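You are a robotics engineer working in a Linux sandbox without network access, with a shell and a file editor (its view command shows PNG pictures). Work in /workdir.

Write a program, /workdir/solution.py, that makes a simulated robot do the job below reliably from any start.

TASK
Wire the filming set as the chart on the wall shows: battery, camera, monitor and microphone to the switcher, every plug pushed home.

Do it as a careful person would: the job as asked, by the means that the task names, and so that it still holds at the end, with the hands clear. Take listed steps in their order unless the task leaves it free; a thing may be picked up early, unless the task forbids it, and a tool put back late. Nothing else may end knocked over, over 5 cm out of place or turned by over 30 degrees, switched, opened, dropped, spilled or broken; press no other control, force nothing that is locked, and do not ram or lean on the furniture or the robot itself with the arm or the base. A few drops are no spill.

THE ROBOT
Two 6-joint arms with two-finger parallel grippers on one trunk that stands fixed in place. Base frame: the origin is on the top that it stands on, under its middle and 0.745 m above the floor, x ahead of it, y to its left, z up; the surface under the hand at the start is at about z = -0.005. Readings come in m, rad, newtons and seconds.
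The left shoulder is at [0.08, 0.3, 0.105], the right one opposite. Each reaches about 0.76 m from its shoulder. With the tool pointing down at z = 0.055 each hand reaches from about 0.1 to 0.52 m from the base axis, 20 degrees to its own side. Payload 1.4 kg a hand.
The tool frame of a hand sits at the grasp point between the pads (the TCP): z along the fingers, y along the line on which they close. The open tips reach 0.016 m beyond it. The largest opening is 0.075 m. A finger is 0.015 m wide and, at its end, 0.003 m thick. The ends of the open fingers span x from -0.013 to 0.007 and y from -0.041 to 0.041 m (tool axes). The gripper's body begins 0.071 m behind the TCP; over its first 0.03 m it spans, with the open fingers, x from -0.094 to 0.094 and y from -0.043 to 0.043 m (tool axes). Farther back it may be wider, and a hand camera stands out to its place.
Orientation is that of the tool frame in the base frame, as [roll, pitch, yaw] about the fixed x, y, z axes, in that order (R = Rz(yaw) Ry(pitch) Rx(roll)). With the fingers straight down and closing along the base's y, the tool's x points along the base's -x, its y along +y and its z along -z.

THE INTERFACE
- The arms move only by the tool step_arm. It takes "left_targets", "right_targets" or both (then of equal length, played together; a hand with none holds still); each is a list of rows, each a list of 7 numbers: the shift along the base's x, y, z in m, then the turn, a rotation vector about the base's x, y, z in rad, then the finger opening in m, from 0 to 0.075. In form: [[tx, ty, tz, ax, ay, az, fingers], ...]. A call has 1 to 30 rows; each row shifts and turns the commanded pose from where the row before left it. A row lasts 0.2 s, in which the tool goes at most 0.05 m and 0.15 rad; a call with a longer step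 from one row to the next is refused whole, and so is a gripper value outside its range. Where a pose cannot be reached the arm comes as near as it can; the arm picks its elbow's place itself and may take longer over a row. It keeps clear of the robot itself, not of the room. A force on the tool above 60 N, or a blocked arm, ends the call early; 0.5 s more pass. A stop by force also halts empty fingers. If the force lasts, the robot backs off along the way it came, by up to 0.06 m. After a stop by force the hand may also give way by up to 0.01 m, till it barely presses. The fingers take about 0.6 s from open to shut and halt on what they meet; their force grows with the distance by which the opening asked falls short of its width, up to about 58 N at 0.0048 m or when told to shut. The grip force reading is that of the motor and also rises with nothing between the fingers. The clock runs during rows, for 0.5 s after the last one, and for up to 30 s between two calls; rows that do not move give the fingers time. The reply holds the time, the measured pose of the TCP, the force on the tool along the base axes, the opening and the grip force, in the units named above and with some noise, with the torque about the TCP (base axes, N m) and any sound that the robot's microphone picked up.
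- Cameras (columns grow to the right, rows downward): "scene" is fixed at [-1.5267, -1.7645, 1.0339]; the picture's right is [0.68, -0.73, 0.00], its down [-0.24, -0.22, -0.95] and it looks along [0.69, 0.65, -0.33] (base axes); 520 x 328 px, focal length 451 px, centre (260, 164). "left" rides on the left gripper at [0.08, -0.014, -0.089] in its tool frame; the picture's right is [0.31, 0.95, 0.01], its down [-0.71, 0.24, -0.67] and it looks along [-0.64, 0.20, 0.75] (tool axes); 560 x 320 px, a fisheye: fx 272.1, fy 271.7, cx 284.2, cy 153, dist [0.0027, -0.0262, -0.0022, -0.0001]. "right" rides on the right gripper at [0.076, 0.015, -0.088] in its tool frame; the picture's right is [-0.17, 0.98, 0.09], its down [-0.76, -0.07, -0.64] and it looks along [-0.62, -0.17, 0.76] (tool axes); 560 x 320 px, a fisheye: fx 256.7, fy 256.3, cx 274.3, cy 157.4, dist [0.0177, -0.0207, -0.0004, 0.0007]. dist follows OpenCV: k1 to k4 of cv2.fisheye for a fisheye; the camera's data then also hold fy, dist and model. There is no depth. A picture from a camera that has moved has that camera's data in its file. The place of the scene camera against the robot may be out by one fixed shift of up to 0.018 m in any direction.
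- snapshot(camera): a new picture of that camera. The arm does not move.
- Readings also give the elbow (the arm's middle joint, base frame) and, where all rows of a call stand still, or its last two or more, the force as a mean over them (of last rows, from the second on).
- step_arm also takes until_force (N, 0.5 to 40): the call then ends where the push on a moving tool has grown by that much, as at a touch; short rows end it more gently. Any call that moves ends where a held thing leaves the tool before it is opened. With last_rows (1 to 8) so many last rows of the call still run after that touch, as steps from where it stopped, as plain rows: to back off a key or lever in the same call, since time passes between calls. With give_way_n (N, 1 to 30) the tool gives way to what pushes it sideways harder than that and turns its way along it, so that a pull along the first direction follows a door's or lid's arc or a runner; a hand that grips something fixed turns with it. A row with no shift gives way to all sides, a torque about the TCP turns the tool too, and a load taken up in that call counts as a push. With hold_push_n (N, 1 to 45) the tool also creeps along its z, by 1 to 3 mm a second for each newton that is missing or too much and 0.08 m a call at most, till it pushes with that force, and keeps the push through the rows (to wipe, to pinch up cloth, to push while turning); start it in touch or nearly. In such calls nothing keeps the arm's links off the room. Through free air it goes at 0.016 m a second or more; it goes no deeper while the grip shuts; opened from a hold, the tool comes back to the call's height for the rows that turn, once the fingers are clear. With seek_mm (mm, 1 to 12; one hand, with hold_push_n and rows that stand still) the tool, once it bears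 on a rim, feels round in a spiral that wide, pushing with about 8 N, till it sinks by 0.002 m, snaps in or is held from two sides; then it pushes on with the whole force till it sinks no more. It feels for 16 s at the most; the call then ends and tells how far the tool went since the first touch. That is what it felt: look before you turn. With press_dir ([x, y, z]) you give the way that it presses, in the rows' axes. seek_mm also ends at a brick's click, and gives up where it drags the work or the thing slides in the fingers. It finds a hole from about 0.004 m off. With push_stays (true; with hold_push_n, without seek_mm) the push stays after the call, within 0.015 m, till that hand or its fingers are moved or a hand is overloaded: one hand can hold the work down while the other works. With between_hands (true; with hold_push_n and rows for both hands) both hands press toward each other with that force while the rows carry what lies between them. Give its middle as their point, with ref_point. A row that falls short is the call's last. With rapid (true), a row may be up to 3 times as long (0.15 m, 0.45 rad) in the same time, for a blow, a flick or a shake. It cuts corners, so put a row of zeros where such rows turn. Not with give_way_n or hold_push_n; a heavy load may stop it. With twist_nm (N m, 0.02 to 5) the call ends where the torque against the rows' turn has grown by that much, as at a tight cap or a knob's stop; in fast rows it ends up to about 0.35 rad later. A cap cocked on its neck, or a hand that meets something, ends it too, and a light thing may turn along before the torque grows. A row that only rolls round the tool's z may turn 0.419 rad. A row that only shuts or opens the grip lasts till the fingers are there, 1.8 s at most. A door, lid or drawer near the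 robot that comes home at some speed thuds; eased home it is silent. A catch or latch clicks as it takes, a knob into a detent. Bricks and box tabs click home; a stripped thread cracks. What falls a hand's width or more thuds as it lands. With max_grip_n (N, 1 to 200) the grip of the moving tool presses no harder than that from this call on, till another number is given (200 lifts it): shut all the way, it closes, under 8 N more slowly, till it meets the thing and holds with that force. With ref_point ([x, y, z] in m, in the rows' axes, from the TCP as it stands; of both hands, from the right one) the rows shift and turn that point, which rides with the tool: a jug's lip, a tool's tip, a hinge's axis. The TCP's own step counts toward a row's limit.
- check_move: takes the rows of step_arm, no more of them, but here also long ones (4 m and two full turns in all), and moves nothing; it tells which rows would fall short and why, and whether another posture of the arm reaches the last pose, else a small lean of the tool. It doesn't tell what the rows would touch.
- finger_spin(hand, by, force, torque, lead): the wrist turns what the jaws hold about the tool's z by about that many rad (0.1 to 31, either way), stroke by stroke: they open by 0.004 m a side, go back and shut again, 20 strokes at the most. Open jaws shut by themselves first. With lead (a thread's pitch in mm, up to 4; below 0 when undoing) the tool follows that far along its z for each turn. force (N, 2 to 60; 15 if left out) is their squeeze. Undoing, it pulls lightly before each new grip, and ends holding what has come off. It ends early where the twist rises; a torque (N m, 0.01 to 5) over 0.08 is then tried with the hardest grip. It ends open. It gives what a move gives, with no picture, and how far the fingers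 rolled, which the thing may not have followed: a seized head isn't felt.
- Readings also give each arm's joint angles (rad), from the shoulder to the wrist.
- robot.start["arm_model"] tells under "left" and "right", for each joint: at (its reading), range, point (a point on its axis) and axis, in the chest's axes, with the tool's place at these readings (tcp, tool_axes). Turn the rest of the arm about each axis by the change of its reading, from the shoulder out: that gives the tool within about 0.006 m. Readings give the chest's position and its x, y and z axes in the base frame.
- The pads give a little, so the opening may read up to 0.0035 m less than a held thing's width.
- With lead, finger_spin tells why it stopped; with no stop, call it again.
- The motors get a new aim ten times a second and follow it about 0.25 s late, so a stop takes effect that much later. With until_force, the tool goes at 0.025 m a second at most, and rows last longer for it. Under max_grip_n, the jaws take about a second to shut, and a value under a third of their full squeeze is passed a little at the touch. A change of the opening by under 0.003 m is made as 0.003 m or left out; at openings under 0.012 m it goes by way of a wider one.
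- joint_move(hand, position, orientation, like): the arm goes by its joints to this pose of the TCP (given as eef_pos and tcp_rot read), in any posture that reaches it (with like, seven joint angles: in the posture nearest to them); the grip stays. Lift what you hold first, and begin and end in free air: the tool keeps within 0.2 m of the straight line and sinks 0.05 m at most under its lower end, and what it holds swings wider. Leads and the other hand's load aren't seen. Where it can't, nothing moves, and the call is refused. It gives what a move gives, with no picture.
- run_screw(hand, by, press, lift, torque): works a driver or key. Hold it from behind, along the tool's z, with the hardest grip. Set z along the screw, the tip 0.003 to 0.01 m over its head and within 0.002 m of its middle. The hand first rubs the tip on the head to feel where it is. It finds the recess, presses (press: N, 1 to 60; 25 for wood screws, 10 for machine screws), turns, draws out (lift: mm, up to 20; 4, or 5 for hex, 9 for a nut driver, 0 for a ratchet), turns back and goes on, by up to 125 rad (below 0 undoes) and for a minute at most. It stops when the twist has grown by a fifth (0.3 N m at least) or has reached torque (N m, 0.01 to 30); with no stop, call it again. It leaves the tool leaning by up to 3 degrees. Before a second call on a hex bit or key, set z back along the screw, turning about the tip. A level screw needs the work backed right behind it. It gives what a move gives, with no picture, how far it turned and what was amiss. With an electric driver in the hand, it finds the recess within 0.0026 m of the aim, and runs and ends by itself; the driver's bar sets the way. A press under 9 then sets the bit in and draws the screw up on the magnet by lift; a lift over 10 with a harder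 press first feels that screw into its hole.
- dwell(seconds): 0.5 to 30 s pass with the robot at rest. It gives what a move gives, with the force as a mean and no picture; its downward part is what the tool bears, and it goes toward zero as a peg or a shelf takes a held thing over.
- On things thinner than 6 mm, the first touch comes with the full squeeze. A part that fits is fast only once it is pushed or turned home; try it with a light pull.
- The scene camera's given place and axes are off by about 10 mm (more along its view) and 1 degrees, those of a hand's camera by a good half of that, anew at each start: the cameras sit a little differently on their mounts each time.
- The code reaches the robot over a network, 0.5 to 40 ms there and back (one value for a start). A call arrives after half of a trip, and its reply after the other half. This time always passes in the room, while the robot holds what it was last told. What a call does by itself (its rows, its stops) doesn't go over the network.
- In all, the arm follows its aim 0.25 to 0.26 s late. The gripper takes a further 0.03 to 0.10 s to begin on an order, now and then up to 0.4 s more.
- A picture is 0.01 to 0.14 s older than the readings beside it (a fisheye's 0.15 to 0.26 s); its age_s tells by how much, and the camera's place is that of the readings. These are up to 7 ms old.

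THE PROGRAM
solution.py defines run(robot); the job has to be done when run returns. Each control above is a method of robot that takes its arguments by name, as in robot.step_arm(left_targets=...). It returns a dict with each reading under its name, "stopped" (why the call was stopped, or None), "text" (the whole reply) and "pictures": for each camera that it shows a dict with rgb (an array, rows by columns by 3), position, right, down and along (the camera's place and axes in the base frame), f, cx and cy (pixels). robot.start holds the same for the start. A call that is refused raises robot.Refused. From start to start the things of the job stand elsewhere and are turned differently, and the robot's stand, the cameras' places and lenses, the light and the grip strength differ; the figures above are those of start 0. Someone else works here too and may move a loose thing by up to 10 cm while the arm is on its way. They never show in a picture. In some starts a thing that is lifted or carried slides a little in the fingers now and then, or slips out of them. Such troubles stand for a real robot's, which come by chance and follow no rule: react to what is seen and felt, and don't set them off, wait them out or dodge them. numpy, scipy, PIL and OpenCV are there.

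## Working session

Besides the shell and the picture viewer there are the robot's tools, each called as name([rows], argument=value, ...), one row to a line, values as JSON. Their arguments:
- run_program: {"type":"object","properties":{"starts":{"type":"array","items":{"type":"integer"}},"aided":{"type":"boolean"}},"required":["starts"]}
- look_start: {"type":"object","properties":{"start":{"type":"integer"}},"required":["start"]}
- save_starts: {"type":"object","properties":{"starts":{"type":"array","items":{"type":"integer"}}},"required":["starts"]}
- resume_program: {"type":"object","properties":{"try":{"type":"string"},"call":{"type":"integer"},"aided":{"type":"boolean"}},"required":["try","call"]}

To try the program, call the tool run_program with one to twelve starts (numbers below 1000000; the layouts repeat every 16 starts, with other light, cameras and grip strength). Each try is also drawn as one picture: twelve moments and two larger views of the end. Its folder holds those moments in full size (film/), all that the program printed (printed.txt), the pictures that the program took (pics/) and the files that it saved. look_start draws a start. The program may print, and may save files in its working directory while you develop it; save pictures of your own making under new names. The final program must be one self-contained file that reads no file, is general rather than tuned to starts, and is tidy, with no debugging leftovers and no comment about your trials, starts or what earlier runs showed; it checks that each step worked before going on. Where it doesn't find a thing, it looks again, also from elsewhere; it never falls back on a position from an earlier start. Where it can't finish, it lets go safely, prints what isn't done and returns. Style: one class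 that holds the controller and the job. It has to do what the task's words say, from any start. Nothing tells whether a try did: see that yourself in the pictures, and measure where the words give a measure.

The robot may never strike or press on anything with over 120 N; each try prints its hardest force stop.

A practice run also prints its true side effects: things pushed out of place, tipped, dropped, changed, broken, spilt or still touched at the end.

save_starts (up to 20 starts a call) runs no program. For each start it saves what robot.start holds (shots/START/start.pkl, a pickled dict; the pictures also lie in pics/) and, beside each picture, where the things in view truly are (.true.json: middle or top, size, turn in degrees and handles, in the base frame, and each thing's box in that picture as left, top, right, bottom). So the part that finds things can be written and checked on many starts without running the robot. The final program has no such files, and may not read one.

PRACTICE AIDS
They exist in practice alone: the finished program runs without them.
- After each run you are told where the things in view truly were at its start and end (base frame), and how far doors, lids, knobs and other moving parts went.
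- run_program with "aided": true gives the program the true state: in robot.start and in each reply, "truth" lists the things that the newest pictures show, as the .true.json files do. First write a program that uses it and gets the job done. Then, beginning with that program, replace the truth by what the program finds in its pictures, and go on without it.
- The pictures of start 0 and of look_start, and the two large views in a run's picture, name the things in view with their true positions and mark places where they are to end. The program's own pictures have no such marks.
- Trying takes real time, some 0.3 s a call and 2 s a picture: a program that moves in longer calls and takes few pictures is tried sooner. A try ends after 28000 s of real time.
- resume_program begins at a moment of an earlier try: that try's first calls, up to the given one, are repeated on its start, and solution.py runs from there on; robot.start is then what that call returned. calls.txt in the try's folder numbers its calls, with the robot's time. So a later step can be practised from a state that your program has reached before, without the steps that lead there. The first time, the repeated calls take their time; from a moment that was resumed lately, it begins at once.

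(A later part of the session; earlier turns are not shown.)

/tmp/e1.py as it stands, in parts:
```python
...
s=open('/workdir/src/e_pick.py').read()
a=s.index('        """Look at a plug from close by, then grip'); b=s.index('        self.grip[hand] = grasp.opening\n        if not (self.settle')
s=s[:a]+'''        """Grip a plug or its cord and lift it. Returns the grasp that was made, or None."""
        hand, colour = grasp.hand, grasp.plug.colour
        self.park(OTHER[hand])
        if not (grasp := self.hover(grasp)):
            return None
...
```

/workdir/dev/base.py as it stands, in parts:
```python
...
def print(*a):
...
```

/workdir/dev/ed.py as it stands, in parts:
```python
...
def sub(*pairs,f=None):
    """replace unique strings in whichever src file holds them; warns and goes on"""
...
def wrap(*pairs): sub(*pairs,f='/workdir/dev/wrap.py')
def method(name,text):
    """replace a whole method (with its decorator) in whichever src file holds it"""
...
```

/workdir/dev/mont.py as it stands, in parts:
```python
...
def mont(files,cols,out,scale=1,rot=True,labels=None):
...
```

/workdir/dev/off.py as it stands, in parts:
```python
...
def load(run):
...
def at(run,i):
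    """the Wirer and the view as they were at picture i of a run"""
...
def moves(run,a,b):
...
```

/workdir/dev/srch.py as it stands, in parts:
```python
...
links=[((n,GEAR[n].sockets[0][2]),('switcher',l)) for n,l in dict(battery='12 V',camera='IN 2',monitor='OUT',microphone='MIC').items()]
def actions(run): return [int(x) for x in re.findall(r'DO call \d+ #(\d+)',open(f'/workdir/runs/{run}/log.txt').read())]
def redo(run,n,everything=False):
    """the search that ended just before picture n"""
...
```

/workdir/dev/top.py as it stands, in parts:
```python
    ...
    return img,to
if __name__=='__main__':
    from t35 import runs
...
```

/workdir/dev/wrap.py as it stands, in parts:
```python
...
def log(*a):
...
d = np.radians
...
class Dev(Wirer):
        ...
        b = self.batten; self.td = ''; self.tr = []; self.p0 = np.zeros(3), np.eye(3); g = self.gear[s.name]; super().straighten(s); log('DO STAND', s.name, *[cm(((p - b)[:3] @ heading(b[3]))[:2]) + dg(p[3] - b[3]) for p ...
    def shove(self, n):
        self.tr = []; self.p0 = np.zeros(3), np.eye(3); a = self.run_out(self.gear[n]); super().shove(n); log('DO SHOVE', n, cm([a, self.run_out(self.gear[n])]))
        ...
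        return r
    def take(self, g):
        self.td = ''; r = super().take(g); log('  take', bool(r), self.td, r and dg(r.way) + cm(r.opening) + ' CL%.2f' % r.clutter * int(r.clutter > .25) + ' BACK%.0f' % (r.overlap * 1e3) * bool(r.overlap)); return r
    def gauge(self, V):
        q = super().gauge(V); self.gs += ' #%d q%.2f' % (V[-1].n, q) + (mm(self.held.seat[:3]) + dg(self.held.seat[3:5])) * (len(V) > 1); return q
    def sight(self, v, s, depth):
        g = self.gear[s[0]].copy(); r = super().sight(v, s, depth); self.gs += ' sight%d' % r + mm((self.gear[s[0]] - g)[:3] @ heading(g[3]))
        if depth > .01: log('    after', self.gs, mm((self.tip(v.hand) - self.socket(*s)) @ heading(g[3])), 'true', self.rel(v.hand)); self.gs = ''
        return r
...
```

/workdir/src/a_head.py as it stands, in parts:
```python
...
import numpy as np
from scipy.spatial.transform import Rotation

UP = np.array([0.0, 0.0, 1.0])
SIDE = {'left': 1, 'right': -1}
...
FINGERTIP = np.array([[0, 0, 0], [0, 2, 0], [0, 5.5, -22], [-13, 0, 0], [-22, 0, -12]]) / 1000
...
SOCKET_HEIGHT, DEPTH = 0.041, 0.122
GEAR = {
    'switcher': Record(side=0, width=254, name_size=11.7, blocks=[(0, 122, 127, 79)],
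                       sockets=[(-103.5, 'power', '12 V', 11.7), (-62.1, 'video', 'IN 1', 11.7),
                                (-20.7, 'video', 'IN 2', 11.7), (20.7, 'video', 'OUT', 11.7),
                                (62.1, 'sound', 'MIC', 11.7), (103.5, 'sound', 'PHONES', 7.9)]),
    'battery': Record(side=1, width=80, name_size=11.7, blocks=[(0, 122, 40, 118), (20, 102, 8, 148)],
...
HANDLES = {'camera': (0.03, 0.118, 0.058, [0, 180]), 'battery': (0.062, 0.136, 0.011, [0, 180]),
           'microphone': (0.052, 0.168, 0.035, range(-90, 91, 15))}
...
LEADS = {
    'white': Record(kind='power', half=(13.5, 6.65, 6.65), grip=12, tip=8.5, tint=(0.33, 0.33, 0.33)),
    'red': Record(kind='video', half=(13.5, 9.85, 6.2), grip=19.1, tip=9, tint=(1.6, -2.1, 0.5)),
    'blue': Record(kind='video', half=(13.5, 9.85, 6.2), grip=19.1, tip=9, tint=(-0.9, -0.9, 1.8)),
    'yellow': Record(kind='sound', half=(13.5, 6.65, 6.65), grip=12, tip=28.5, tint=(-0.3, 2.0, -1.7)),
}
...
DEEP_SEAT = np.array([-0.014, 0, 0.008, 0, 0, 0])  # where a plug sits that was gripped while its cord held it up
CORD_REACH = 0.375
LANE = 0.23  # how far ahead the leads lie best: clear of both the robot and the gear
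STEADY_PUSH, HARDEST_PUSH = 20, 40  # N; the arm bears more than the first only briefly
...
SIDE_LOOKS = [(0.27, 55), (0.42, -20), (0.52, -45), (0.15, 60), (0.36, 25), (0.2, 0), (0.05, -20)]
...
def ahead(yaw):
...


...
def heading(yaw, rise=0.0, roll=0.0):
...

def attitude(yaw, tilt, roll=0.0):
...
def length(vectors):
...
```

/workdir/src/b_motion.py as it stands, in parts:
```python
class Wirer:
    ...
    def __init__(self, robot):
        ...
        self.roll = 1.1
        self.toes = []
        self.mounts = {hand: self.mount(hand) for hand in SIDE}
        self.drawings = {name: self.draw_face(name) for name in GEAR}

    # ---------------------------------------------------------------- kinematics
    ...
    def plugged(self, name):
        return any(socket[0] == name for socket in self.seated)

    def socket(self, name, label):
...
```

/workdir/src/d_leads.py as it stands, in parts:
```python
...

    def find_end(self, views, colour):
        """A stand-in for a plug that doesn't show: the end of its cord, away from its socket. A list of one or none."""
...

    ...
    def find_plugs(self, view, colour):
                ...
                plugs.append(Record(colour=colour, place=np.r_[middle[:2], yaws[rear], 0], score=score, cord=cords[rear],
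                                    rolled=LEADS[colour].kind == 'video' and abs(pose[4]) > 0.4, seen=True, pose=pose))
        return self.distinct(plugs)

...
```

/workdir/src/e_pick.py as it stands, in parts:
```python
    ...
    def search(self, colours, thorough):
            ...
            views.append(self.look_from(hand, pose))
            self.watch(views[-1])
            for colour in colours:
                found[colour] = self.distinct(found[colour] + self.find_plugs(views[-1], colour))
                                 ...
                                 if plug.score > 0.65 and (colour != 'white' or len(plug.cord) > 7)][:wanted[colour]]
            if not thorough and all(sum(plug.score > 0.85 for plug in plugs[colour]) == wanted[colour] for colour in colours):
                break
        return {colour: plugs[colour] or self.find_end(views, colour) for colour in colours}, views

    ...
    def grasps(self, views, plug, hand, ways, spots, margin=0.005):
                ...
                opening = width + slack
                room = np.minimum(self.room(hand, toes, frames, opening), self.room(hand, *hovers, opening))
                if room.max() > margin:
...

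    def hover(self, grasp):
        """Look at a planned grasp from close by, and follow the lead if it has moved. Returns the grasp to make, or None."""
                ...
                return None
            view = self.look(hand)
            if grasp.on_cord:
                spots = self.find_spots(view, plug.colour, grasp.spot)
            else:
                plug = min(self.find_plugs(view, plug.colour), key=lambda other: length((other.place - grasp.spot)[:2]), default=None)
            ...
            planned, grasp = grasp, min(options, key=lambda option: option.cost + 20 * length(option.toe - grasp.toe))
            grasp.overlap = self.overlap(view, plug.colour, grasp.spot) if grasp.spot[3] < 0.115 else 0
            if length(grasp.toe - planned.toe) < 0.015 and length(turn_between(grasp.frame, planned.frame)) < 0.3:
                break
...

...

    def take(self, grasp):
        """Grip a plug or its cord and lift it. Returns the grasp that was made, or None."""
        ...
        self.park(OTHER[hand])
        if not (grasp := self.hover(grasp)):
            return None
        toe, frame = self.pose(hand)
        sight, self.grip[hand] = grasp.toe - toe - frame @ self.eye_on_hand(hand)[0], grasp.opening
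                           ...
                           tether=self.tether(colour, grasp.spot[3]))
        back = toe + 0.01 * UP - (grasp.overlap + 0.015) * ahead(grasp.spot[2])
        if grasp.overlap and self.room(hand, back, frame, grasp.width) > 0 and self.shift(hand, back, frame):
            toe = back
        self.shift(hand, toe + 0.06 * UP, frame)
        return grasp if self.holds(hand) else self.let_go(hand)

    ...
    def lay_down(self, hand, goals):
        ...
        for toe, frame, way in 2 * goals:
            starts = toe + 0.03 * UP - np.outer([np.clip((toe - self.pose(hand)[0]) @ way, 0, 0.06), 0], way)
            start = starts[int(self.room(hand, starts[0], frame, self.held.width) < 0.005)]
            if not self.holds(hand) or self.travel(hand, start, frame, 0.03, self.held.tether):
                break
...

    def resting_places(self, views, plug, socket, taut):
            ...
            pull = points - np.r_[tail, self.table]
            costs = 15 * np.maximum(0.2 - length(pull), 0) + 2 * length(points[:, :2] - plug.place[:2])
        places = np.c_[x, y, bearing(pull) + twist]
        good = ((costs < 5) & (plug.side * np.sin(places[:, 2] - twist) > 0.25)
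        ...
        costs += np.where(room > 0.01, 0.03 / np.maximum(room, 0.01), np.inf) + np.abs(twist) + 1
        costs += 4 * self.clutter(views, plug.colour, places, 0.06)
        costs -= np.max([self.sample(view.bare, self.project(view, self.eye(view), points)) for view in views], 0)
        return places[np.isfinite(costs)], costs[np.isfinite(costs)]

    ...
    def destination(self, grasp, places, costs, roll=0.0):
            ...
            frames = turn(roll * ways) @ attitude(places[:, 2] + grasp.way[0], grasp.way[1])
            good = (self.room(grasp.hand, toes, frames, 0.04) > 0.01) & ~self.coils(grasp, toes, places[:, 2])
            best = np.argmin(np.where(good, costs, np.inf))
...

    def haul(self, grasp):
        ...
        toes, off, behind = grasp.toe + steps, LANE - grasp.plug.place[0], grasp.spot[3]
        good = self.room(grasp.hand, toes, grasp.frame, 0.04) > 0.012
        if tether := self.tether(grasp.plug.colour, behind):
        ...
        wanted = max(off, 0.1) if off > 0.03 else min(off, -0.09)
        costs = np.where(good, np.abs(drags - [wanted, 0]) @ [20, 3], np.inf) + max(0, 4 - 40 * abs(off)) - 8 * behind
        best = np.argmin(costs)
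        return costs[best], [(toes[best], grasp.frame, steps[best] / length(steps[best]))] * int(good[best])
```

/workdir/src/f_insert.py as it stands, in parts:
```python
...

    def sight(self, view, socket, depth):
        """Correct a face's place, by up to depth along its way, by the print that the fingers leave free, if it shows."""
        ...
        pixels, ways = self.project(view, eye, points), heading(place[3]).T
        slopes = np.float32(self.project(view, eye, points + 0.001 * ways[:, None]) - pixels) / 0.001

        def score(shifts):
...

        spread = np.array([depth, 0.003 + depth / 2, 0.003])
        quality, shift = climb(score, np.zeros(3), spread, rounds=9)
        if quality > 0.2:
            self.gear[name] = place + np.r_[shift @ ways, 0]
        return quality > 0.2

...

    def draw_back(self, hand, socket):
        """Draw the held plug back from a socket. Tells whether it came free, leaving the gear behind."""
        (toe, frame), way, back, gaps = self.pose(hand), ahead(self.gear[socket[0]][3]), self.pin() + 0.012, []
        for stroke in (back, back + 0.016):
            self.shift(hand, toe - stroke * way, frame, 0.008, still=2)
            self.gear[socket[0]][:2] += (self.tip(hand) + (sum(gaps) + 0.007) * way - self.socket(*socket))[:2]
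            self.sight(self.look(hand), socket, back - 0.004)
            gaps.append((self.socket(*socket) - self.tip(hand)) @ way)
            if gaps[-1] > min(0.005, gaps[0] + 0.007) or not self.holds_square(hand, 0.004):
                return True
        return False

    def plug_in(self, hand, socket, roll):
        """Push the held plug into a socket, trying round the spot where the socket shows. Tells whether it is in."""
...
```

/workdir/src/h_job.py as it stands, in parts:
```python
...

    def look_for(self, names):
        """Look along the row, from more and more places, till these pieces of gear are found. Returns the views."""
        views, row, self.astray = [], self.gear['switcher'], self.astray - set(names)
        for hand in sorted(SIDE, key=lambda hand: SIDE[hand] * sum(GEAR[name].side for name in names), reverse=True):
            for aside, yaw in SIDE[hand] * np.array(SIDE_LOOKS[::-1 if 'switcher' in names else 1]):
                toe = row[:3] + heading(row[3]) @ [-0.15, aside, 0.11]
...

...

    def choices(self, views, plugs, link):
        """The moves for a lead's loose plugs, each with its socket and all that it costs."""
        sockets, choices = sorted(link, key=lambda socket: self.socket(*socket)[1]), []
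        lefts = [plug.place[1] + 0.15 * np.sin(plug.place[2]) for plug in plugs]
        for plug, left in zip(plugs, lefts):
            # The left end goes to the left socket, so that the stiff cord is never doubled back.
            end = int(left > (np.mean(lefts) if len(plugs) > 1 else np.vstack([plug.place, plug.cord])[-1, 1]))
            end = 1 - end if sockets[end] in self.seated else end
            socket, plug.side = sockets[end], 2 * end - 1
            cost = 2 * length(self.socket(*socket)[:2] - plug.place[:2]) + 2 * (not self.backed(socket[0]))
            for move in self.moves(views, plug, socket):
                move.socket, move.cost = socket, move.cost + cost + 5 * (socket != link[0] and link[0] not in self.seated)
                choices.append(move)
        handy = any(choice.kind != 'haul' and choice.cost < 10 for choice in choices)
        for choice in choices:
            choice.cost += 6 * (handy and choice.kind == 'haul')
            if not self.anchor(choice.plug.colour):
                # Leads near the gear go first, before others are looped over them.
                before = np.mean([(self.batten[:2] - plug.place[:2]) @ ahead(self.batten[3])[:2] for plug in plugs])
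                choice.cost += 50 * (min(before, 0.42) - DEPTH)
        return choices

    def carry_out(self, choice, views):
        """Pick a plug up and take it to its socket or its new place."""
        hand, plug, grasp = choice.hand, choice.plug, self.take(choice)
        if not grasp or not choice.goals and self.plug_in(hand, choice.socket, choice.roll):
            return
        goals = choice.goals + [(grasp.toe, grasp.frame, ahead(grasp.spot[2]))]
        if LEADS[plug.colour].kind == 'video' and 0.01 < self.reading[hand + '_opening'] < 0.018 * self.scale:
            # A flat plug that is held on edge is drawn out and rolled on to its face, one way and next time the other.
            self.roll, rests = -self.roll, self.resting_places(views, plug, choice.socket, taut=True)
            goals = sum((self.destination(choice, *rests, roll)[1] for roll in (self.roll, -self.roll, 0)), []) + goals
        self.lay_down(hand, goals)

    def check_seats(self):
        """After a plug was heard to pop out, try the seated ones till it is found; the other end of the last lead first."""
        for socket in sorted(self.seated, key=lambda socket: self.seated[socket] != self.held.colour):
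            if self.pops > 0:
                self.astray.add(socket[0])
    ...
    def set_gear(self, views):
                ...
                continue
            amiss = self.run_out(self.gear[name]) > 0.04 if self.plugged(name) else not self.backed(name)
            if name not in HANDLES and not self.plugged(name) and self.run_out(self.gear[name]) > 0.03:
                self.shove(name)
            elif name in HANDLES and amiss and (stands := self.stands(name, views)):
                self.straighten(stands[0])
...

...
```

View /workdir/view/a.png

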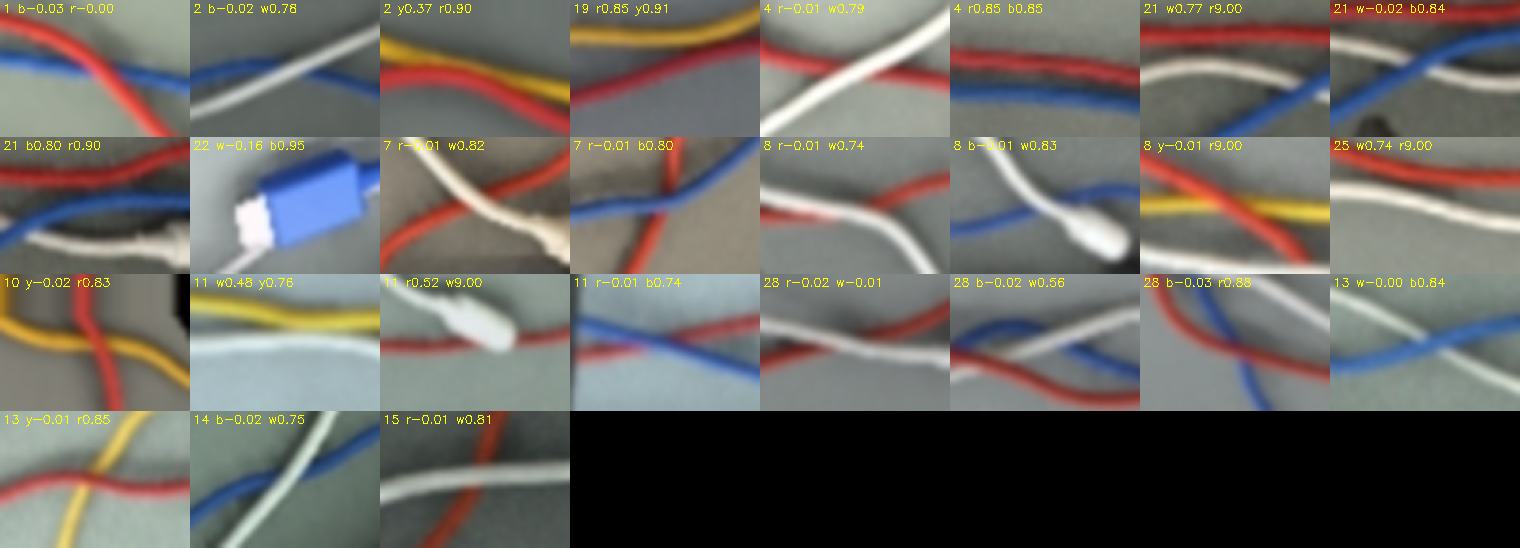

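```bash
cd /workdir/dev && cat > e18.py <<'E'
from ed import *
sub("CORD_REACH = 0.375\n", "LEAD_LENGTH, CORD_REACH = 0.46, 0.375\n",
    "        self.toes = []\n", "        self.toes = []\n        self.loops = np.zeros((0, 3))\n        self.close_views = []\n",
    "seen=True, pose=pose))", "seen=True))",
    "    def find_end(self, views, colour):", '''    def buried(self, views, plug, others):
        """Whether the lead of one of these other plugs lies across a plug's cord, and so breaks its colour."""
        way = np.vstack([plug.place, plug.cord])
        line = np.stack([np.interp(np.arange(0.03, max(way[-1, 3], 0.04), 0.001), way[:, 3], column) for column in way.T[:3]], -1)
        middles = line * [1, 1, 0] + (self.table + 0.004) * UP
        points, clearness, breaks = middles[:, None] + np.linspace(-0.007, 0.007, 15)[:, None] * ahead(line[:, 2:] + np.pi / 2), [], []
        for view in views:
            paints, pixels = self.paint(view), self.project(view, self.eye(view), points)
            widths = self.sample(paints[plug.colour], pixels).sum(1)
            crossed = np.max([self.sample(paints[other.colour], pixels) for other in others], (0, 2)) > 0.5
            breaks.append(crossed & (widths < 0.25 * grey_closing(widths, 31) - 0.2))
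            clearness.append(grey_erosion(self.sample(view.bare, pixels).min(1), 21) / length(middles - self.eye(view)[0]))
        near = self.apart(middles, np.vstack([part for other in others for part in (other.place, other.cord)])) < 0.015
        return np.any(np.array(breaks)[np.argmax(clearness, 0), np.arange(len(line))] & near & (np.max(clearness, 0) > 1))

    @staticmethod
    def apart(points, others):
        """How far each point is from the nearest of the others, seen from above."""
        return length(points[..., None, :2] - others[:, :2]).min(-1, initial=1)

    def usual_loop(self, link):
        """The line along which a lead usually hangs between two sockets."""
        (first, second), share = (self.socket(*socket) for socket in link), np.linspace(0, 1, 81)[:, None]
        bulge = -3 * share * (1 - share) * (np.c_[1 - share, share] @ ahead(np.array([self.gear[name][3] for name, _ in link])))
        lines = first + (second - first) * share ** 2 * (3 - 2 * share) + np.multiply.outer(np.arange(0.02, 0.31, 0.004), bulge)
        ways = np.cumsum(length(np.diff(lines, axis=1, prepend=lines[:, :1])), 1)
        best = np.argmin(np.abs(ways[:, -1] - LEAD_LENGTH))
        heights = self.table + 0.004 + (SOCKET_HEIGHT - 0.004) * np.exp(-(3.5 * np.minimum(share, 1 - share)) ** 3)
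        return np.hstack([np.interp(share * ways[best, -1], ways[best], column) for column in lines[best].T[:2]] + [heights])

    def find_loop(self, views, colour):
        """The line along which a wired lead hangs; of one that is plugged in at one end, the part that stands out."""
        link = [socket for socket in self.seated if self.seated[socket] == colour]
        usual = self.usual_loop((link[0], link[-1]))
        if len(link) == 1:
            return usual[:14]
        angles, orders = np.linspace(0, np.pi, len(usual))[:, None], np.arange(1, 9)
        waves = np.clip(2.5 * np.sin(angles) - 0.5, 0, 1) * np.sin(angles * orders)
        spread = np.outer(orders ** -0.8, [0.04, 0.04, 0.012]).ravel()
        gaps = [cv2.distanceTransform(np.uint8(self.paint(view)[colour] < 0.5), cv2.DIST_L2, 5).clip(0, 60) for view in views]
        sights = [(view, self.eye(view), (1 - np.log1p(gap / 2)) * view.bare) for view, gap in zip(views, gaps)]

        def score(changes):
            lines = usual + waves @ changes.reshape(len(changes), -1, 3)
            seen = sum(self.sample(match, self.project(view, eye, lines[:, ::2])).mean(1) for view, eye, match in sights)
            stretch = length(np.diff(lines, axis=1)) * (len(usual) - 1) / LEAD_LENGTH - 1
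            return (seen / np.sqrt(len(views)) - 2 * np.mean(stretch ** 2, 1) - 0.01 * length(changes / spread) ** 2
                    - 100 * np.maximum(self.table - lines[..., 2], 0).mean(1))

        return usual + waves @ climb(score, 0 * spread, spread, rounds=100, count=150)[1].reshape(-1, 3)

    def find_loops(self, views):
        self.loops = np.vstack([self.loops[:0], *(self.find_loop(views, colour) for colour in set(self.seated.values()))])

    def find_end(self, views, colour):''',
    "from scipy.spatial.transform import Rotation\n", "from scipy.ndimage import grey_closing, grey_erosion\nfrom scipy.spatial.transform import Rotation\n")
method('overlap', '''
    def space(self, hand, toes, frames, opening):
        """Like room, where the fingers also have to stay clear of the wired cords."""
        x, y, z = np.moveaxis((self.loops - toes[..., None, :]) @ frames, -1, 0)
        gaps = np.max([x, z, 0.6 * z - 0.8 * (x - FINGERTIP[3, 0]), np.abs(y) - opening / 2 - 0.003 + 0.18 * z], 0)
        return np.minimum(self.room(hand, toes, frames, opening), gaps.min(-1, initial=1))

    def ways_out(self, grasp):
        """The low steps, shortest first, after which a grasped plug can be lifted without hooking a wired cord."""
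        colour, (x, y, yaw, behind) = grasp.plug.colour, grasp.spot
        tip = grasp.plug.place[:2] + ahead(grasp.plug.place[2])[:2] * (LEADS[colour].half[0] + LEADS[colour].tip) / 1000
        stub = np.linspace([x, y, 0], [*tip, 0], 12)
        if behind > 0.125 or self.apart(stub, self.loops).min() > 0.012:
            return np.zeros((1, 3))
        steps = -np.multiply.outer(np.arange(0.01, 0.165, 0.01), ahead(yaw + np.array([0, 0.3, -0.3, 0.6, -0.6, 0.9, -0.9])))
        toes = grasp.toe + steps + 0.005 * UP
        good = np.minimum.accumulate(self.space(grasp.hand, toes, grasp.frame, grasp.width)) > 0.001
        if tether := self.tether(colour, behind):
            good &= length(toes - tether[0]) < max(tether[1], length(grasp.toe - tether[0]))
        return steps[good & (self.apart(stub + steps[:, :, None], self.loops).min(-1) > 0.018)]
''')
sub("room = np.minimum(self.room(hand, toes, frames, opening), self.room(hand, *hovers, opening))",
    "room = np.minimum(self.space(hand, toes, frames, opening), self.room(hand, *hovers, opening))",
    "    def hover(self, grasp):", "    def hover(self, grasp, views):",
    "            view = self.look(hand)\n            if grasp.on_cord:", "            view = self.look(hand)\n            self.close_views = self.close_views[-2:] + [view]\n            self.find_loops(views + [view])\n            if grasp.on_cord:",
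    "            grasp.overlap = self.overlap(view, plug.colour, grasp.spot) if grasp.spot[3] < 0.115 else 0\n", "",
    "    def take(self, grasp):", "    def take(self, grasp, views):",
    "self.hover(grasp)):\n            return None\n", "self.hover(grasp, views)):\n            return None\n        self.close_views = []\n",
    '''        back = toe + 0.01 * UP - (grasp.overlap + 0.015) * ahead(grasp.spot[2])
        if grasp.overlap and self.room(hand, back, frame, grasp.width) > 0 and self.shift(hand, back, frame):
            toe = back
''','''        for step in self.ways_out(grasp)[:1]:
            if step.any() and self.shift(hand, toe + 0.005 * UP, frame) and self.shift(hand, toe + step + 0.007 * UP, frame):
                toe = toe + step
''',
    "self.take(choice)", "self.take(choice, views)",
    '''            starts = toe + 0.03 * UP - np.outer([np.clip((toe - self.pose(hand)[0]) @ way, 0, 0.06), 0], way)
            start = starts[int(self.room(hand, starts[0], frame, self.held.width) < 0.005)]
''','''            run = np.clip((toe - self.pose(hand)[0]) @ way, 0, 0.06) * way
            free = self.space(hand, np.linspace(toe, toe + 0.015 * UP - run, 4), frame, self.held.width).min() > 0.005
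            start = toe + 0.03 * UP - free * run
            start[2] += 0.025 * (self.apart(start, self.loops[self.loops[:, 2] > self.table + 0.015]) < 0.08)
''',
    "good = (self.room(grasp.hand, toes, frames, 0.04) > 0.01) &", "good = (self.space(grasp.hand, toes, frames, 0.04) > 0.01) &",
    "good = self.room(grasp.hand, toes, grasp.frame, 0.04) > 0.012", "good = self.space(grasp.hand, toes, grasp.frame, 0.04) > 0.012",
    '''        costs = np.where(good, np.abs(drags - [wanted, 0]) @ [20, 3], np.inf) + max(0, 4 - 40 * abs(off)) - 8 * behind
''','''        costs = np.where(good, np.abs(drags - [wanted, 0]) @ [20, 3], np.inf) + max(0, 4 - 40 * abs(off)) - 8 * behind
        costs += 60 * np.maximum(0.05 - self.apart(grasp.plug.place[:2] + drags, self.loops), 0)
''',
    '''        costs += 4 * self.clutter(views, plug.colour, places, 0.06)
''','''        costs += 4 * self.clutter(views, plug.colour, places, 0.06)
        costs += 80 * np.maximum(0.055 - self.apart(points - 0.02 * ahead(places[:, 2]), self.loops), 0)
''',
    '''            costs = 15 * np.maximum(0.2 - length(pull), 0) + 2 * length(points[:, :2] - plug.place[:2])
''','''            shortening = min(length(plug.place[:2] - plug.far_end), 0.4) - 0.025 - length(points[:, :2] - plug.far_end)
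            costs = np.maximum(15 * (0.2 - length(pull)), 40 * shortening).clip(0) + 2 * length(points[:, :2] - plug.place[:2])
''',
    '''            if not thorough and all(sum(plug.score > 0.85 for plug in plugs[colour]) == wanted[colour] for colour in colours):
                break
''','''            clear = all(sum(plug.score > 0.85 for plug in plugs[colour]) == wanted[colour] for colour in colours)
            traced = all(sum(len(plug.cord) for plug in plugs[colour]) > 18 * wanted[colour] for colour in colours)
            if clear and not thorough and (traced or len(views) > 3):
                break
''',
    "            self.watch(views[-1])\n            for colour in colours:", "            self.astray -= self.watch(views[-1])\n            for colour in colours:")
method('choices', '''
    def choices(self, views, plugs, link):
        """The moves for a lead's loose plugs, each with its socket and what it costs."""
        sockets, choices = sorted(link, key=lambda socket: self.socket(*socket)[1]), []
        lefts = [plug.place[1] + 0.15 * np.sin(plug.place[2]) for plug in plugs]
        for plug, other, left in zip(plugs, plugs[::-1], lefts):
            plug.far_end = np.vstack([plug.place, plug.cord])[-1, :2] if other is plug else other.place[:2]
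            # The left end goes to the left socket, so that the stiff cord is never doubled back.
            end = int(left > (plug.far_end[1] if other is plug else np.mean(lefts)))
            end = 1 - end if sockets[end] in self.seated else end
            socket, plug.side = sockets[end], 2 * end - 1
            cost = 2 * length(self.socket(*socket)[:2] - plug.place[:2]) + 2 * (not self.backed(socket[0]))
            cost += 5 * (socket != link[0] and link[0] not in self.seated)
            folding = 25 * max(0.3 - length(self.socket(*socket)[:2] - plug.far_end), 0) * (other is not plug)
            for move in self.moves(views, plug, socket):
                ways_out = self.ways_out(move)
                move.cost += cost + folding * (move.kind == 'plug') + (15 * length(ways_out[0]) if len(ways_out) else 7)
                move.socket = socket
                choices.append(move)
        handy = any(choice.kind != 'haul' and choice.cost < 10 for choice in choices)
        for choice in choices:
            choice.cost += 6 * (handy and choice.kind == 'haul')
        return choices

    def drawback(self, views, plugs, colour, link):
        """What it costs to begin on a link with this lead while the others still lie about."""
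        others = [plug for other in plugs if other != colour for plug in plugs[other]]
        if self.anchor(colour) or not others or not plugs[colour]:
            return 0
        middle = np.mean([plug.place[:2] for plug in plugs[colour]], 0)
        # Leads on top and near the gear go first, before others are dragged along or looped over them.
        cost = 8 * any(self.buried(views, plug, others) for plug in plugs[colour])
        cost += 50 * (min((self.batten[:2] - middle) @ ahead(self.batten[3])[:2], 0.42) - DEPTH)
        cost += 60 * np.clip(0.05 - self.apart(np.array([plug.place for plug in others]), self.usual_loop(link)), 0, 0.025).sum()
        if twins := [plug.place[1] for plug in others if LEADS[plug.colour].kind == LEADS[colour].kind]:
            cost += 15 * max(0, (np.mean(twins) - middle[1]) * np.sign((self.socket(*link[0]) - self.socket(*link[1]))[1]))
        return cost
''')
method('advance', '''
    def take_stock(self, leads, thorough):
        """Find the loose plugs, the wired cords, and gear that has been moved or that its cord may have dragged."""
        self.look_for(self.astray)
        self.astray = set(filter(self.plugged, self.gear))
        plugs, views = self.search(leads, thorough)
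        views += self.look_for(self.astray)[:2] + self.close_views
        self.find_loops(views)
        return plugs, views

    def advance(self, leads, thorough):
        """Look round and do the most promising thing for these leads. Tells whether there was any."""
        (plugs, views), choices = self.take_stock(leads, thorough), []
        while self.set_gear(views):
            views = self.close_views = []
            plugs, views = self.take_stock(leads, thorough)
        for colour, link in ((colour, link) for colour in leads for link in leads[colour]):
            drawback = self.drawback(views, plugs, colour, link)
            for choice in self.choices(views, plugs[colour], link):
                key = len(self.seated), colour, choice.socket, choice.kind, choice.on_cord, choice.hand
                choice.keys = key[:4], key
                choice.cost += drawback + 1.25 * sum(self.tried[key] for key in choice.keys)
                choices.append(choice)
        if choices:
            choice = min(choices, key=lambda choice: choice.cost)
            self.tried.update(choice.keys)
            self.carry_out(choice, views)
            if choice.socket in self.stuck:
                self.press_home(choice.socket)
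        self.check_seats()
        return bool(choices)
''')
method('draw_back', '''
    def draw_back(self, hand, socket):
        """Draw the held plug back from a socket. Tells whether it came free, leaving the gear behind."""
        (toe, frame), way, back, gaps = self.pose(hand), ahead(self.gear[socket[0]][3]), self.pin() + 0.014, []
        for stroke in (0, back):
            self.shift(hand, toe - stroke * way, frame, 0.008, still=2)
            self.gear[socket[0]][:2] += (self.tip(hand) + (sum(gaps) + stroke / 2) * way - self.socket(*socket))[:2]
            view = self.look(hand)
            for depth in (back - 0.004, 0.008):
                self.sight(view, socket, depth, swivel=0.15)
            gaps.append((self.socket(*socket) - self.tip(hand)) @ way)
        return gaps[1] > gaps[0] + np.clip(0.004 - gaps[0], 0.3 * back, 0.7 * back) or not self.holds_square(hand, 0.004)
''')
sub("def sight(self, view, socket, depth):", "def sight(self, view, socket, depth, swivel=0.001):",
    '''        slopes = np.float32(self.project(view, eye, points + 0.001 * ways[:, None]) - pixels) / 0.001
''','''        motions = np.array([*(ways[:, None] + 0 * points), np.cross(UP, points - self.socket(*socket))])
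        slopes = np.float32(self.project(view, eye, points + 0.001 * motions) - pixels) / 0.001
''',
    '''        spread = np.array([depth, 0.003 + depth / 2, 0.003])
        quality, shift = climb(score, np.zeros(3), spread, rounds=9)
''','''        spread = np.array([depth, 0.003 + depth / 2, 0.003, swivel])
        quality, shift = climb(score, np.zeros(4), spread, rounds=9, count=300 + int(4000 * swivel))
''', "np.r_[shift @ ways, 0]", "np.r_[shift[:3] @ ways, 0]")
wrap("def take(self, g):", "def take(self, g, V):", "super().take(g);", "super().take(g, V); wo = r and self.ways_out(r);",
     "' BACK%.0f' % (r.overlap * 1e3) * bool(r.overlap))", "(' BACK%.0f' % (length(wo[0]) * 1e3) * bool(wo[0].any()) if len(wo) else ' NOWAYOUT'))",
     "def sight(self, v, s, depth):", "def sight(self, v, s, depth, **k):", "super().sight(v, s, depth)", "super().sight(v, s, depth, **k)", "if depth > .01: log", "if depth == .008: log",
     "    def shove(self, n):", "    def look_for(self, names):\n        V = super().look_for(names)\n        if V: log('   LF', ''.join(n[:3] for n in sorted(names)) + str(len(V)))\n        return V\n    def shove(self, n):")
E
python e18.py; sed -n '/def discover/,/def find_toes/p;/def track/,$p' ../src/c_faces.py; cat > t44.py <<'E'
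from off import *
# draw-back pictures: estimated against true gap, from priors 11 mm off either way
import re
for run in '033_start37 030_start28 032_start29 027_start6 033_start30 033_start29 032_start18 032_start20 030_start22'.split():
    for f in sorted(glob.glob(f'/workdir/runs/{run}/s[0-9]*.pkl'))[30:]:
        r=pickle.load(open(f,'rb'))
        if r['tag']=='draw_back':
            i=int(f[-7:-4]); out=[]
            for off in (-1,1):
                w,v=at(run,i); w.held.roll=0; so=w.target; way=ahead(w.gear[so[0]][3]); back=w.pin()+0.014
                T={t['name']:t for t in r['truth']}; t=T[so[0]]; a=d(t['yaw']+90); k=w.scale; u=next(s[0] for s in GEAR[so[0]].sockets if s[2]==so[1])
                S=np.array(t['centre'])-ahead(a)*t['size'][1]/2+ahead(a-np.pi/2)*u*k/1e3
                p=min([t for t in r['truth'] if t['name']==w.held.colour+' plug'],key=lambda t:length(t['centre']-w.pose(v.hand)[0])); true=(S-p['centre'])@ahead(a)-p['size'][2]/2
                w.gear[so[0]][:2]+=(w.tip(v.hand)+(true+off*back/2)*way-w.socket(*so))[:2]; t0=time.time()
                ok=[w.sight(v,so,dp,swivel=0.15) for dp in (back-0.004,0.008)]
                out.append('%.1f%s'%(1e3*(w.socket(*so)-w.tip(v.hand))@way,'!'*(not all(ok))))
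            print(run,i,so,'true %.1f'%(1e3*true),*out,'%.1fs'%(time.time()-t0))
E
OMP_NUM_THREADS=1 python t44.py
```

```text
    def discover(self, views, names):
        """Search views for these pieces of gear; a face goes to the piece whose drawing fits it best."""
        sightings = []
        for view in views:
            for name, guesses in self.search_faces(view, names).items():
                for marks, place in filter(None, (self.read_face(view, name, guess) for guess in guesses)):
                    sightings.append((marks[:, 4].sum() / len(self.drawings[name].marks), name, place))
        found = []
        for quality, name, place in sorted(sightings, key=lambda sighting: -sighting[0]):
            others = self.blocks(other for other in self.gear if other in found or other not in names)
            taken = others and self.distances(place[:3] + 0.05 * ahead(place[3]), np.array(others)).min() < 0.015
            if name not in found and not taken and quality > (0.55 if name == 'switcher' or self.plugged(name) else 0.7):
                self.gear[name] = place
                found.append(name)
        return found

    def find_toes(self, hand, views):
    def track(self, view, name, place):
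        """Read a face that stands within a few centimetres of place."""
        eye, drawing = self.eye(view), self.drawings[name]
        xs, ys = np.arange(-drawing.middle - 29.5, drawing.middle + 30), np.arange(-69.5, 70)
        image = self.detail(self.sample(view.grey, self.project(view, eye, self.on_face(place, *np.meshgrid(xs, ys)))))
        model = self.detail(cv2.resize(drawing.sheet, None, fx=0.5, fy=0.5, interpolation=cv2.INTER_AREA))
        i, j = cv2.minMaxLoc(cv2.matchTemplate(image, cv2.GaussianBlur(model, (0, 0), 1)[26:-16, 22:-22], cv2.TM_CCORR))[3]
        reading = self.read_face(view, name, np.r_[self.on_face(place, i - 52, j - 46), place[3]])
        return reading if reading and len(reading[0]) > 0.35 * len(drawing.marks) else None

033_start37 65 ('switcher', '12 V') true -6.6 -8.3 -8.2 0.8s
033_start37 66 ('switcher', '12 V') true -6.9 -7.1 -6.9 0.8s
030_start28 95 ('camera', 'VIDEO') true -6.0 -6.6 -6.5 0.6s
030_start28 96 ('camera', 'VIDEO') true -6.1 -6.2 -6.0 0.7s
032_start29 56 ('microphone', 'SOUND') true -22.3 -24.6 -24.8 0.6s
032_start29 57 ('microphone', 'SOUND') true -20.3 -25.2 -25.4 0.5s
027_start6 49 ('monitor', 'VIDEO') true -5.2 -5.2 -5.1 0.7s
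027_start6 50 ('monitor', 'VIDEO') true -4.1 -5.9 -5.9 0.8s
033_start30 72 ('switcher', 'OUT') true 12.0 11.1 11.0 1.5s
033_start29 99 ('switcher', 'OUT') true 8.9 7.1 7.1 1.5s
032_start18 99 ('switcher', 'IN 2') true 11.5 10.8 10.8 1.5s
032_start18 102 ('switcher', 'IN 2') true 12.5 12.9 12.9 1.6s
032_start20 55 ('camera', 'VIDEO') true 16.0 15.9 16.1 0.7s
030_start22 51 ('switcher', 'IN 2') true 14.5 15.4 15.4 1.5s
030_start22 54 ('switcher', 'IN 2') true 15.6 16.6 16.6 1.6s
```

```bash
cd /workdir/dev && cat > e19.py <<'E'
from ed import *
method('look_for', '''
    def look_for(self, names):
        """Look along the row, on their usual side first, till these pieces of gear are found. Returns the views."""
        views, row, names, self.astray = [], self.gear['switcher'], set(names), self.astray - set(names)
        for unusual, hand, (aside, yaw) in product((False, True), SIDE, SIDE_LOOKS[::-1 if 'switcher' in names else 1]):
            toe = row[:3] + heading(row[3]) @ [-0.15, SIDE[hand] * aside, 0.11]
            if (any((GEAR[name].side == -SIDE[hand]) == unusual for name in names)
                    and (view := self.look_at(hand, toe, attitude(row[3] + SIDE[hand] * np.radians(yaw), 0.5)))):
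                views.append(view)
                names -= set(filter(self.plugged, self.watch(view)))
                names -= set(names and self.discover([view], sorted(names)))
        return views
''')
sub('''            if name not in found and not taken and quality > (0.55 if name == 'switcher' or self.plugged(name) else 0.7):
''','''            known = name == 'switcher' or self.plugged(name) and length((place - self.gear[name])[:2]) < 0.25
            if name not in found and not taken and quality > (0.55 if known else 0.7):
''',
'''            amiss = self.run_out(self.gear[name]) > 0.04 if self.plugged(name) else not self.backed(name)
            if name not in HANDLES and not self.plugged(name) and self.run_out(self.gear[name]) > 0.03:
                self.shove(name)
''','''            place, sockets = self.gear[name], self.plugged(name)
            amiss = self.run_out(place) > 0.04 if sockets else not self.backed(name)
            if name not in HANDLES and not sockets and self.run_out(place) > 0.03:
                self.shove(name)
            elif name not in HANDLES and sockets and amiss:
                self.press_home(min(sockets, key=lambda socket: length(self.socket(*socket) - place[:3])))
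''',
"        return any(socket[0] == name for socket in self.seated)\n", '''        """The sockets of a piece of gear that have a plug in them."""
        return [socket for socket in self.seated if socket[0] == name]
''')
E
python e19.py; cat > t45.py <<'E'
from srch import *
def plan(run,n,top=3,hover=False):
    w,P,V,leads=redo(run,n); t=time.time(); w.find_loops(V); C=[]; D=[]
    for c in leads:
        for l in leads[c]:
            db=w.drawback(V,P,c,l); D+=['%s%s%.0f'%(c[0],l[0][0][:2],db)]*bool(db)
            for x in w.choices(V,P[c],l): x.cost+=db; C.append(x)
    C=sorted({(c.plug.colour,c.kind,c.socket,c.on_cord):c for c in sorted(C,key=lambda c:-c.cost)}.values(),key=lambda c:c.cost)
    f=lambda c:'%s %s %s %s[%d %d %d %d]w%d%s%s c%.1f'%(c.plug.colour[0],c.kind,c.socket[0][:3] if c.socket[0]!='switcher' else c.socket[1],c.hand[0],*c.spot*[1e3,1e3,57.3,100.1],np.degrees(c.way[0]),''.join('>%d,%d'%tuple(g[0][:2]*1e3) for g in c.goals),(lambda o:' B%.0f'%(1e3*length(o[0]))*bool(o[0].any()) if len(o) else ' NOWAY')(w.ways_out(c)),c.cost)
    old=re.search(r'#%d t\d+ (.*) cost'%n,open(f'/workdir/runs/{run}/log.txt').read()); old=re.sub(r"way |[(')]|switcher|<[^>]*> *",'',old.group(1)) if old else ''
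    print(run.replace('_start',':'),n,*D,'|',' | '.join(f(c) for c in C[:top]),'|| was',old,flush=True); return w,P,V,C
if __name__=='__main__':
    from t35 import runs
    for x in eval(sys.argv[1]): plan(*x)
E
export OMP_NUM_THREADS=1; python t45.py "[(r,actions(r)[0],2) for r in runs[1:12]]" > /tmp/a.out 2>&1 & python t45.py "[(r,actions(r)[0],2) for r in runs[12:]]+[('033_start29',n) for n in (32,43,64,93)]+[('033_start45',n) for n in (50,63,86,97)]+[('033_start41',n) for n in (36,56,83,94,99)]" > /tmp/b.out 2>&1; wait; cat /tmp/a.out /tmp/b.out
```

```text
022:1 40 wba10 rca15 rmo12 bca14 bmo14 ymi12 | r plug mon r[293 -391 -101 0]w0 c12.9 | b plug cam r[296 169 101 0]w0 c14.3 || was right blue [296 170] camera, VIDEO
022:2 37 wba7 rca11 rmo11 bca14 bmo15 ymi15 | r plug mon r[235 -114 -50 0]w0 c12.4 | w haul bat l[241 248 135 0]w180>133,144 c12.9 || was right red [235 -114] monitor, VIDEO
030:19 32 wba8 rca9 rmo12 bca5 bmo5 ymi12 | b plug mon r[389 -184 -76 0]w0 c5.7 | b plug cam l[355 251 87 0]w0 c5.9 || was right blue [389 -185] monitor, VIDEO
027:4 30 wba9 rca19 rmo19 bca6 bmo4 ymi14 | b plug mon r[318 -210 -75 0]w0 c5.0 | b plug cam l[415 184 31 0]w0 c6.7 || was right blue [319 -210] monitor, VIDEO
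030:21 33 wba17 rca11 rmo11 bca6 bmo6 ymi12 | b plug mon l[404 -81 -75 0]w0 c6.2 | b plug cam l[312 342 64 0]w0 c6.3 || was left blue [313 343] camera, VIDEO
030:22 43 wba4 rca11 rmo11 bca5 bmo6 ymi16 | b plug cam l[346 349 422 0]w0 c5.3 | b lay cam l[346 349 422 0]w0>290,440 c8.0 || was left blue [346 350] camera, VIDEO
027:7 51 wba7 rca14 rmo14 bca7 bmo5 ymi16 | b plug mon r[332 -243 -84 0]w0 c6.0 | b lay mon r[332 -243 -84 0]w180>260,-440 c8.1 || was right red [291 153] camera, VIDEO
027:8 41 wba5 rca18 rmo17 bca13 bmo12 ymi19 | w lay bat l[319 99 55 8]w0>228,306 c12.1 | b plug mon r[389 -139 -60 0]w0 c13.6 || was right blue [389 -140] monitor, VIDEO
032:25 32 wba6 rca11 rmo16 bca6 bmo6 ymi11 | w lay bat l[298 208 80 0]w0>320,300 c9.9 | b lay cam r[347 100 53 10]w0>252,154 c10.7 || was right white [299 209] battery, 12 V
022:10 37 wba7 rca11 rmo10 bca6 bmo9 ymi22 | b plug cam l[302 319 63 0]w0 c7.1 | b lay cam l[302 319 63 0]w0>290,360 c10.1 || was left blue [302 319] camera, VIDEO
022:11 31 wba12 rca15 rmo16 bca7 bmo4 ymi13 | b plug mon r[296 -313 -68 0]w0 c4.1 | b lay mon r[296 -313 -68 0]w0>260,-379 c7.1 || was right blue [297 -313] monitor, VIDEO
030:28 33 wba15 rca18 rmo15 bca13 bmo13 ymi16 | y plug mic r[226 -312 -83 0]w0 c16.7 | b lay mon r[371 -100 -70 4]w180>331,-304 c18.1 || was right blue [372 -101] cord4 lay [332 -304]
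027:13 33 wba17 rca13 rmo12 bca7 bmo8 ymi19 | b plug cam l[347 263 43 0]w0 c7.6 | b lay cam l[347 263 43 0]w0>320,360 c11.1 || was left blue [348 264] camera, VIDEO
027:14 31 wba6 rca8 rmo9 bca14 bmo13 ymi15 | r plug mon r[324 -84 -68 0]w0 c12.0 | w lay bat l[289 112 110 4]w180>221,340 c13.1 || was left blue [273 324] camera, VIDEO
022:15 30 wba9 rca20 rmo22 bca7 bmo5 ymi14 | b plug cam l[378 157 70 0]w0 c7.6 | w plug bat l[266 230 67 0]w0 c10.0 || was left blue [379 157] camera, VIDEO
033:29 32 wba17 rca13 rmo12 bca7 bmo8 ymi20 | b plug cam l[346 289 57 0]w0 c7.4 | b lay cam l[346 289 57 0]w0>320,360 c10.9 | b lay cam l[328 254 73 4]w180>304,323 c12.3 || was left blue [346 290] camera, VIDEO
033:29 43 wba8 rmo12 ymi19 | w lay bat l[351 202 74 0]w0>290,360 c11.4 | w lay bat l[344 144 70 6]w0>266,304 B70 c13.9 | w haul bat l[351 202 74 0]w0>249,194 c16.4 || was left white [352 202] battery, 12 V
033:29 64 wba8 rmo12 ymi19 | w lay bat l[351 203 81 0]w0>290,360 c11.2 | w lay bat l[343 144 69 6]w0>266,304 B80 c14.1 | w haul bat l[351 203 81 0]w0>250,194 c16.2 || was right yellow [252 -393] microphone, SOUND
033:29 93 wba14 rmo10 | r plug OUT r[235 157 97 0]w0 c16.8 | r lay OUT l[235 157 97 0]w180>230,200 c18.0 | r lay OUT l[242 117 101 4]w180>232,160 c20.1 || was left white [350 170] cord4 lay [275 323]
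033:45 50 wba8 rmo12 ymi19 | w plug 12 V l[248 -224 259 0]w0 c14.7 | r lay mon r[182 -261 -102 0]w180>290,-299 c16.0 | r lay mon l[191 -222 -102 4]w0>277,-262 c17.2 || was right yellow [252 -391] microphone, SOUND
033:45 63 wba16 rmo10 | r lay mon r[202 -201 201 0]w180>230,-379 c16.4 | r lay OUT l[307 114 125 0]w180>200,180 c17.4 | r lay mon r[238 -184 209 4]w180>226,-360 c19.6 || was left white [344 168] cord4 lay [275 323]
033:45 86 |  || was right red [282 98] , OUT
033:45 97 |  || was left red [282 98] lay [170 120]
033:41 36 wba6 rca11 rmo15 bca6 bmo6 ymi11 | w lay bat l[298 210 78 0]w0>320,260 c9.9 | w lay bat r[291 170 78 4]w0>291,231 c11.3 | r plug cam l[268 335 81 0]w0 c11.3 || was left blue [357 119] cord8 lay [283 249]
033:41 56 wba7 rmo12 ymi11 | w plug bat l[297 210 433 0]w0 c7.9 | w lay bat l[297 210 433 0]w0>320,300 c10.0 | w lay bat r[264 118 421 10]w0>252,226 B100 c14.0 || was left white [297 210] battery, 12 V
033:41 83 rmo10 ymi11 | y plug MIC r[150 49 67 0]w0 c16.7 | r lay mon r[218 -61 212 4]w180>239,-265 c17.4 | r lay mon l[187 -85 224 0]w0>320,20 c18.9 || was left red [188 -86] lay [290 40]
033:41 94 | r haul mon r[203 55 -58 10]w180>127,-131 B70 c7.7 | r lay mon r[203 55 -58 10]w180>212,-232 B70 c13.7 || was right red [203 56] cord10 haul [112 92]
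033:41 99 |  || was right red [329 -44] cord8 haul [150 -127]
```

```bash
cd /workdir/dev && cat > t46.py <<'E'
from srch import *
from mont import mont
# why hovers were aborted
I=[];Lb=[]
for r in sorted(glob.glob('/workdir/runs/03[023]_*')):
    run=r.split('/')[-1]
    if run in('033_start37','032_start27'): continue
    L=open(r+'/log.txt').read()
    for m in list(re.finditer(r'DO call \d+ #(\d+) t\d+ (\w+) (\w+) \[(\S+) (\S+)\] <(\S+)> way <(\S+) (\S+)> (cord(\d+))?[^\n]*\n(?: +~[^\n]*\n)*  take False  None',L))[:4 if '45' not in run else 2]:
        n=int(m[1]); w,v=at(run,n); col=m[3]; spot=np.array([float(m[4])/1e3,float(m[5])/1e3,d(float(m[6])),float(m[10] or 0)/100])
        if v.rec['tag']!='hover': print(run,n,'no hover'); continue
        if spot[3]: S=w.find_spots(v,col,spot); sc=''
        else: Pl=[p for p in w.find_plugs(v,col) if length((p.place-spot)[:2])<.12]; S=np.reshape([p.place for p in Pl],(-1,4)); sc=[round(p.score,2) for p in Pl]
        wd=.005 if spot[3] else w.width(col)
        print(run,n,col,'cord'*bool(spot[3]),sc,*[np.round((s-spot)*[1e3,1e3,57.3,100]).astype(int) for s in S[:3]],w.clutter([v],col,S[:,:3]+[0,0,d(float(m[7]))],wd+.009) if len(S) else '')
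        u=w.project(v,w.eye(v),np.r_[spot[:2],w.table+.005]); I.append(cv2.getRectSubPix(v.rgb.astype(np.uint8)[...,::-1].copy(),(150,130),tuple(u))[::-1,::-1].copy()); Lb.append(run[1:3]+run[9:]+' %d'%n)
mont(I,7,'/workdir/view/a.png',1.45,labels=Lb)
E
OMP_NUM_THREADS=1 python t46.py
```

```text
030_start22 100 white  [np.float64(0.68)] [ 1  3 -3  0] [1.]
030_start22 104 white cord  [18  9 -4 -2] [ 8  6 -4 -1] [-1  3  0  0] [0.97 1.   1.   1.   1.  ]
030_start28 76 white  [np.float64(0.91)] [-4 -2  0  0] [1.]
032_start16 76 white  [] 
032_start18 55 white cord  [  4  20 -16  -2] [ 1 10 -8 -1] [0 0 0 0] [1. 1. 1. 1. 1.]
032_start18 70 white cord  [0 0 4 0] [ -2 -10  16   1] [ -1 -20  24   2] [0.94 1.   1.  ]
032_start23 71 red cord  [-7  8 20  1] [-14  15  16   2] [1.   0.91]
032_start23 73 red  [np.float64(0.73)] [-2  2 -1  0] [0.79]
032_start24 99 yellow  [np.float64(0.94)] [-3  2 -1  0] [0.76]
032_start29 43 white  [] 
032_start29 118 white  [] 
032_start29 123 white  [np.float64(0.69)] [ -4  -3 369   0] [1.]
033_start29 43 white  [] 
033_start29 48 white  [] 
033_start29 53 white  [np.float64(0.98)] [-3  2  4  0] [0.]
033_start29 206 white  [] 
033_start41 56 white  [np.float64(0.97)] [-4 -7  5  0] [0.]
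033_start41 248 red  [np.float64(0.92)] [12 12 10  0] [1.]
033_start43 38 red  [np.float64(0.94)] [-3 -4  6  0] [0.7]
033_start43 76 white  [np.float64(0.94)] [ -3  -1 363   0] [0.12]
033_start45 63 white cord  [-3  0  4  0] [ -3 -10   0   1] [ -2 -20  -8   2] [1. 1. 1.]
033_start45 86 red  [np.float64(0.98)] [-10   8  -1   0] [0.34]
```

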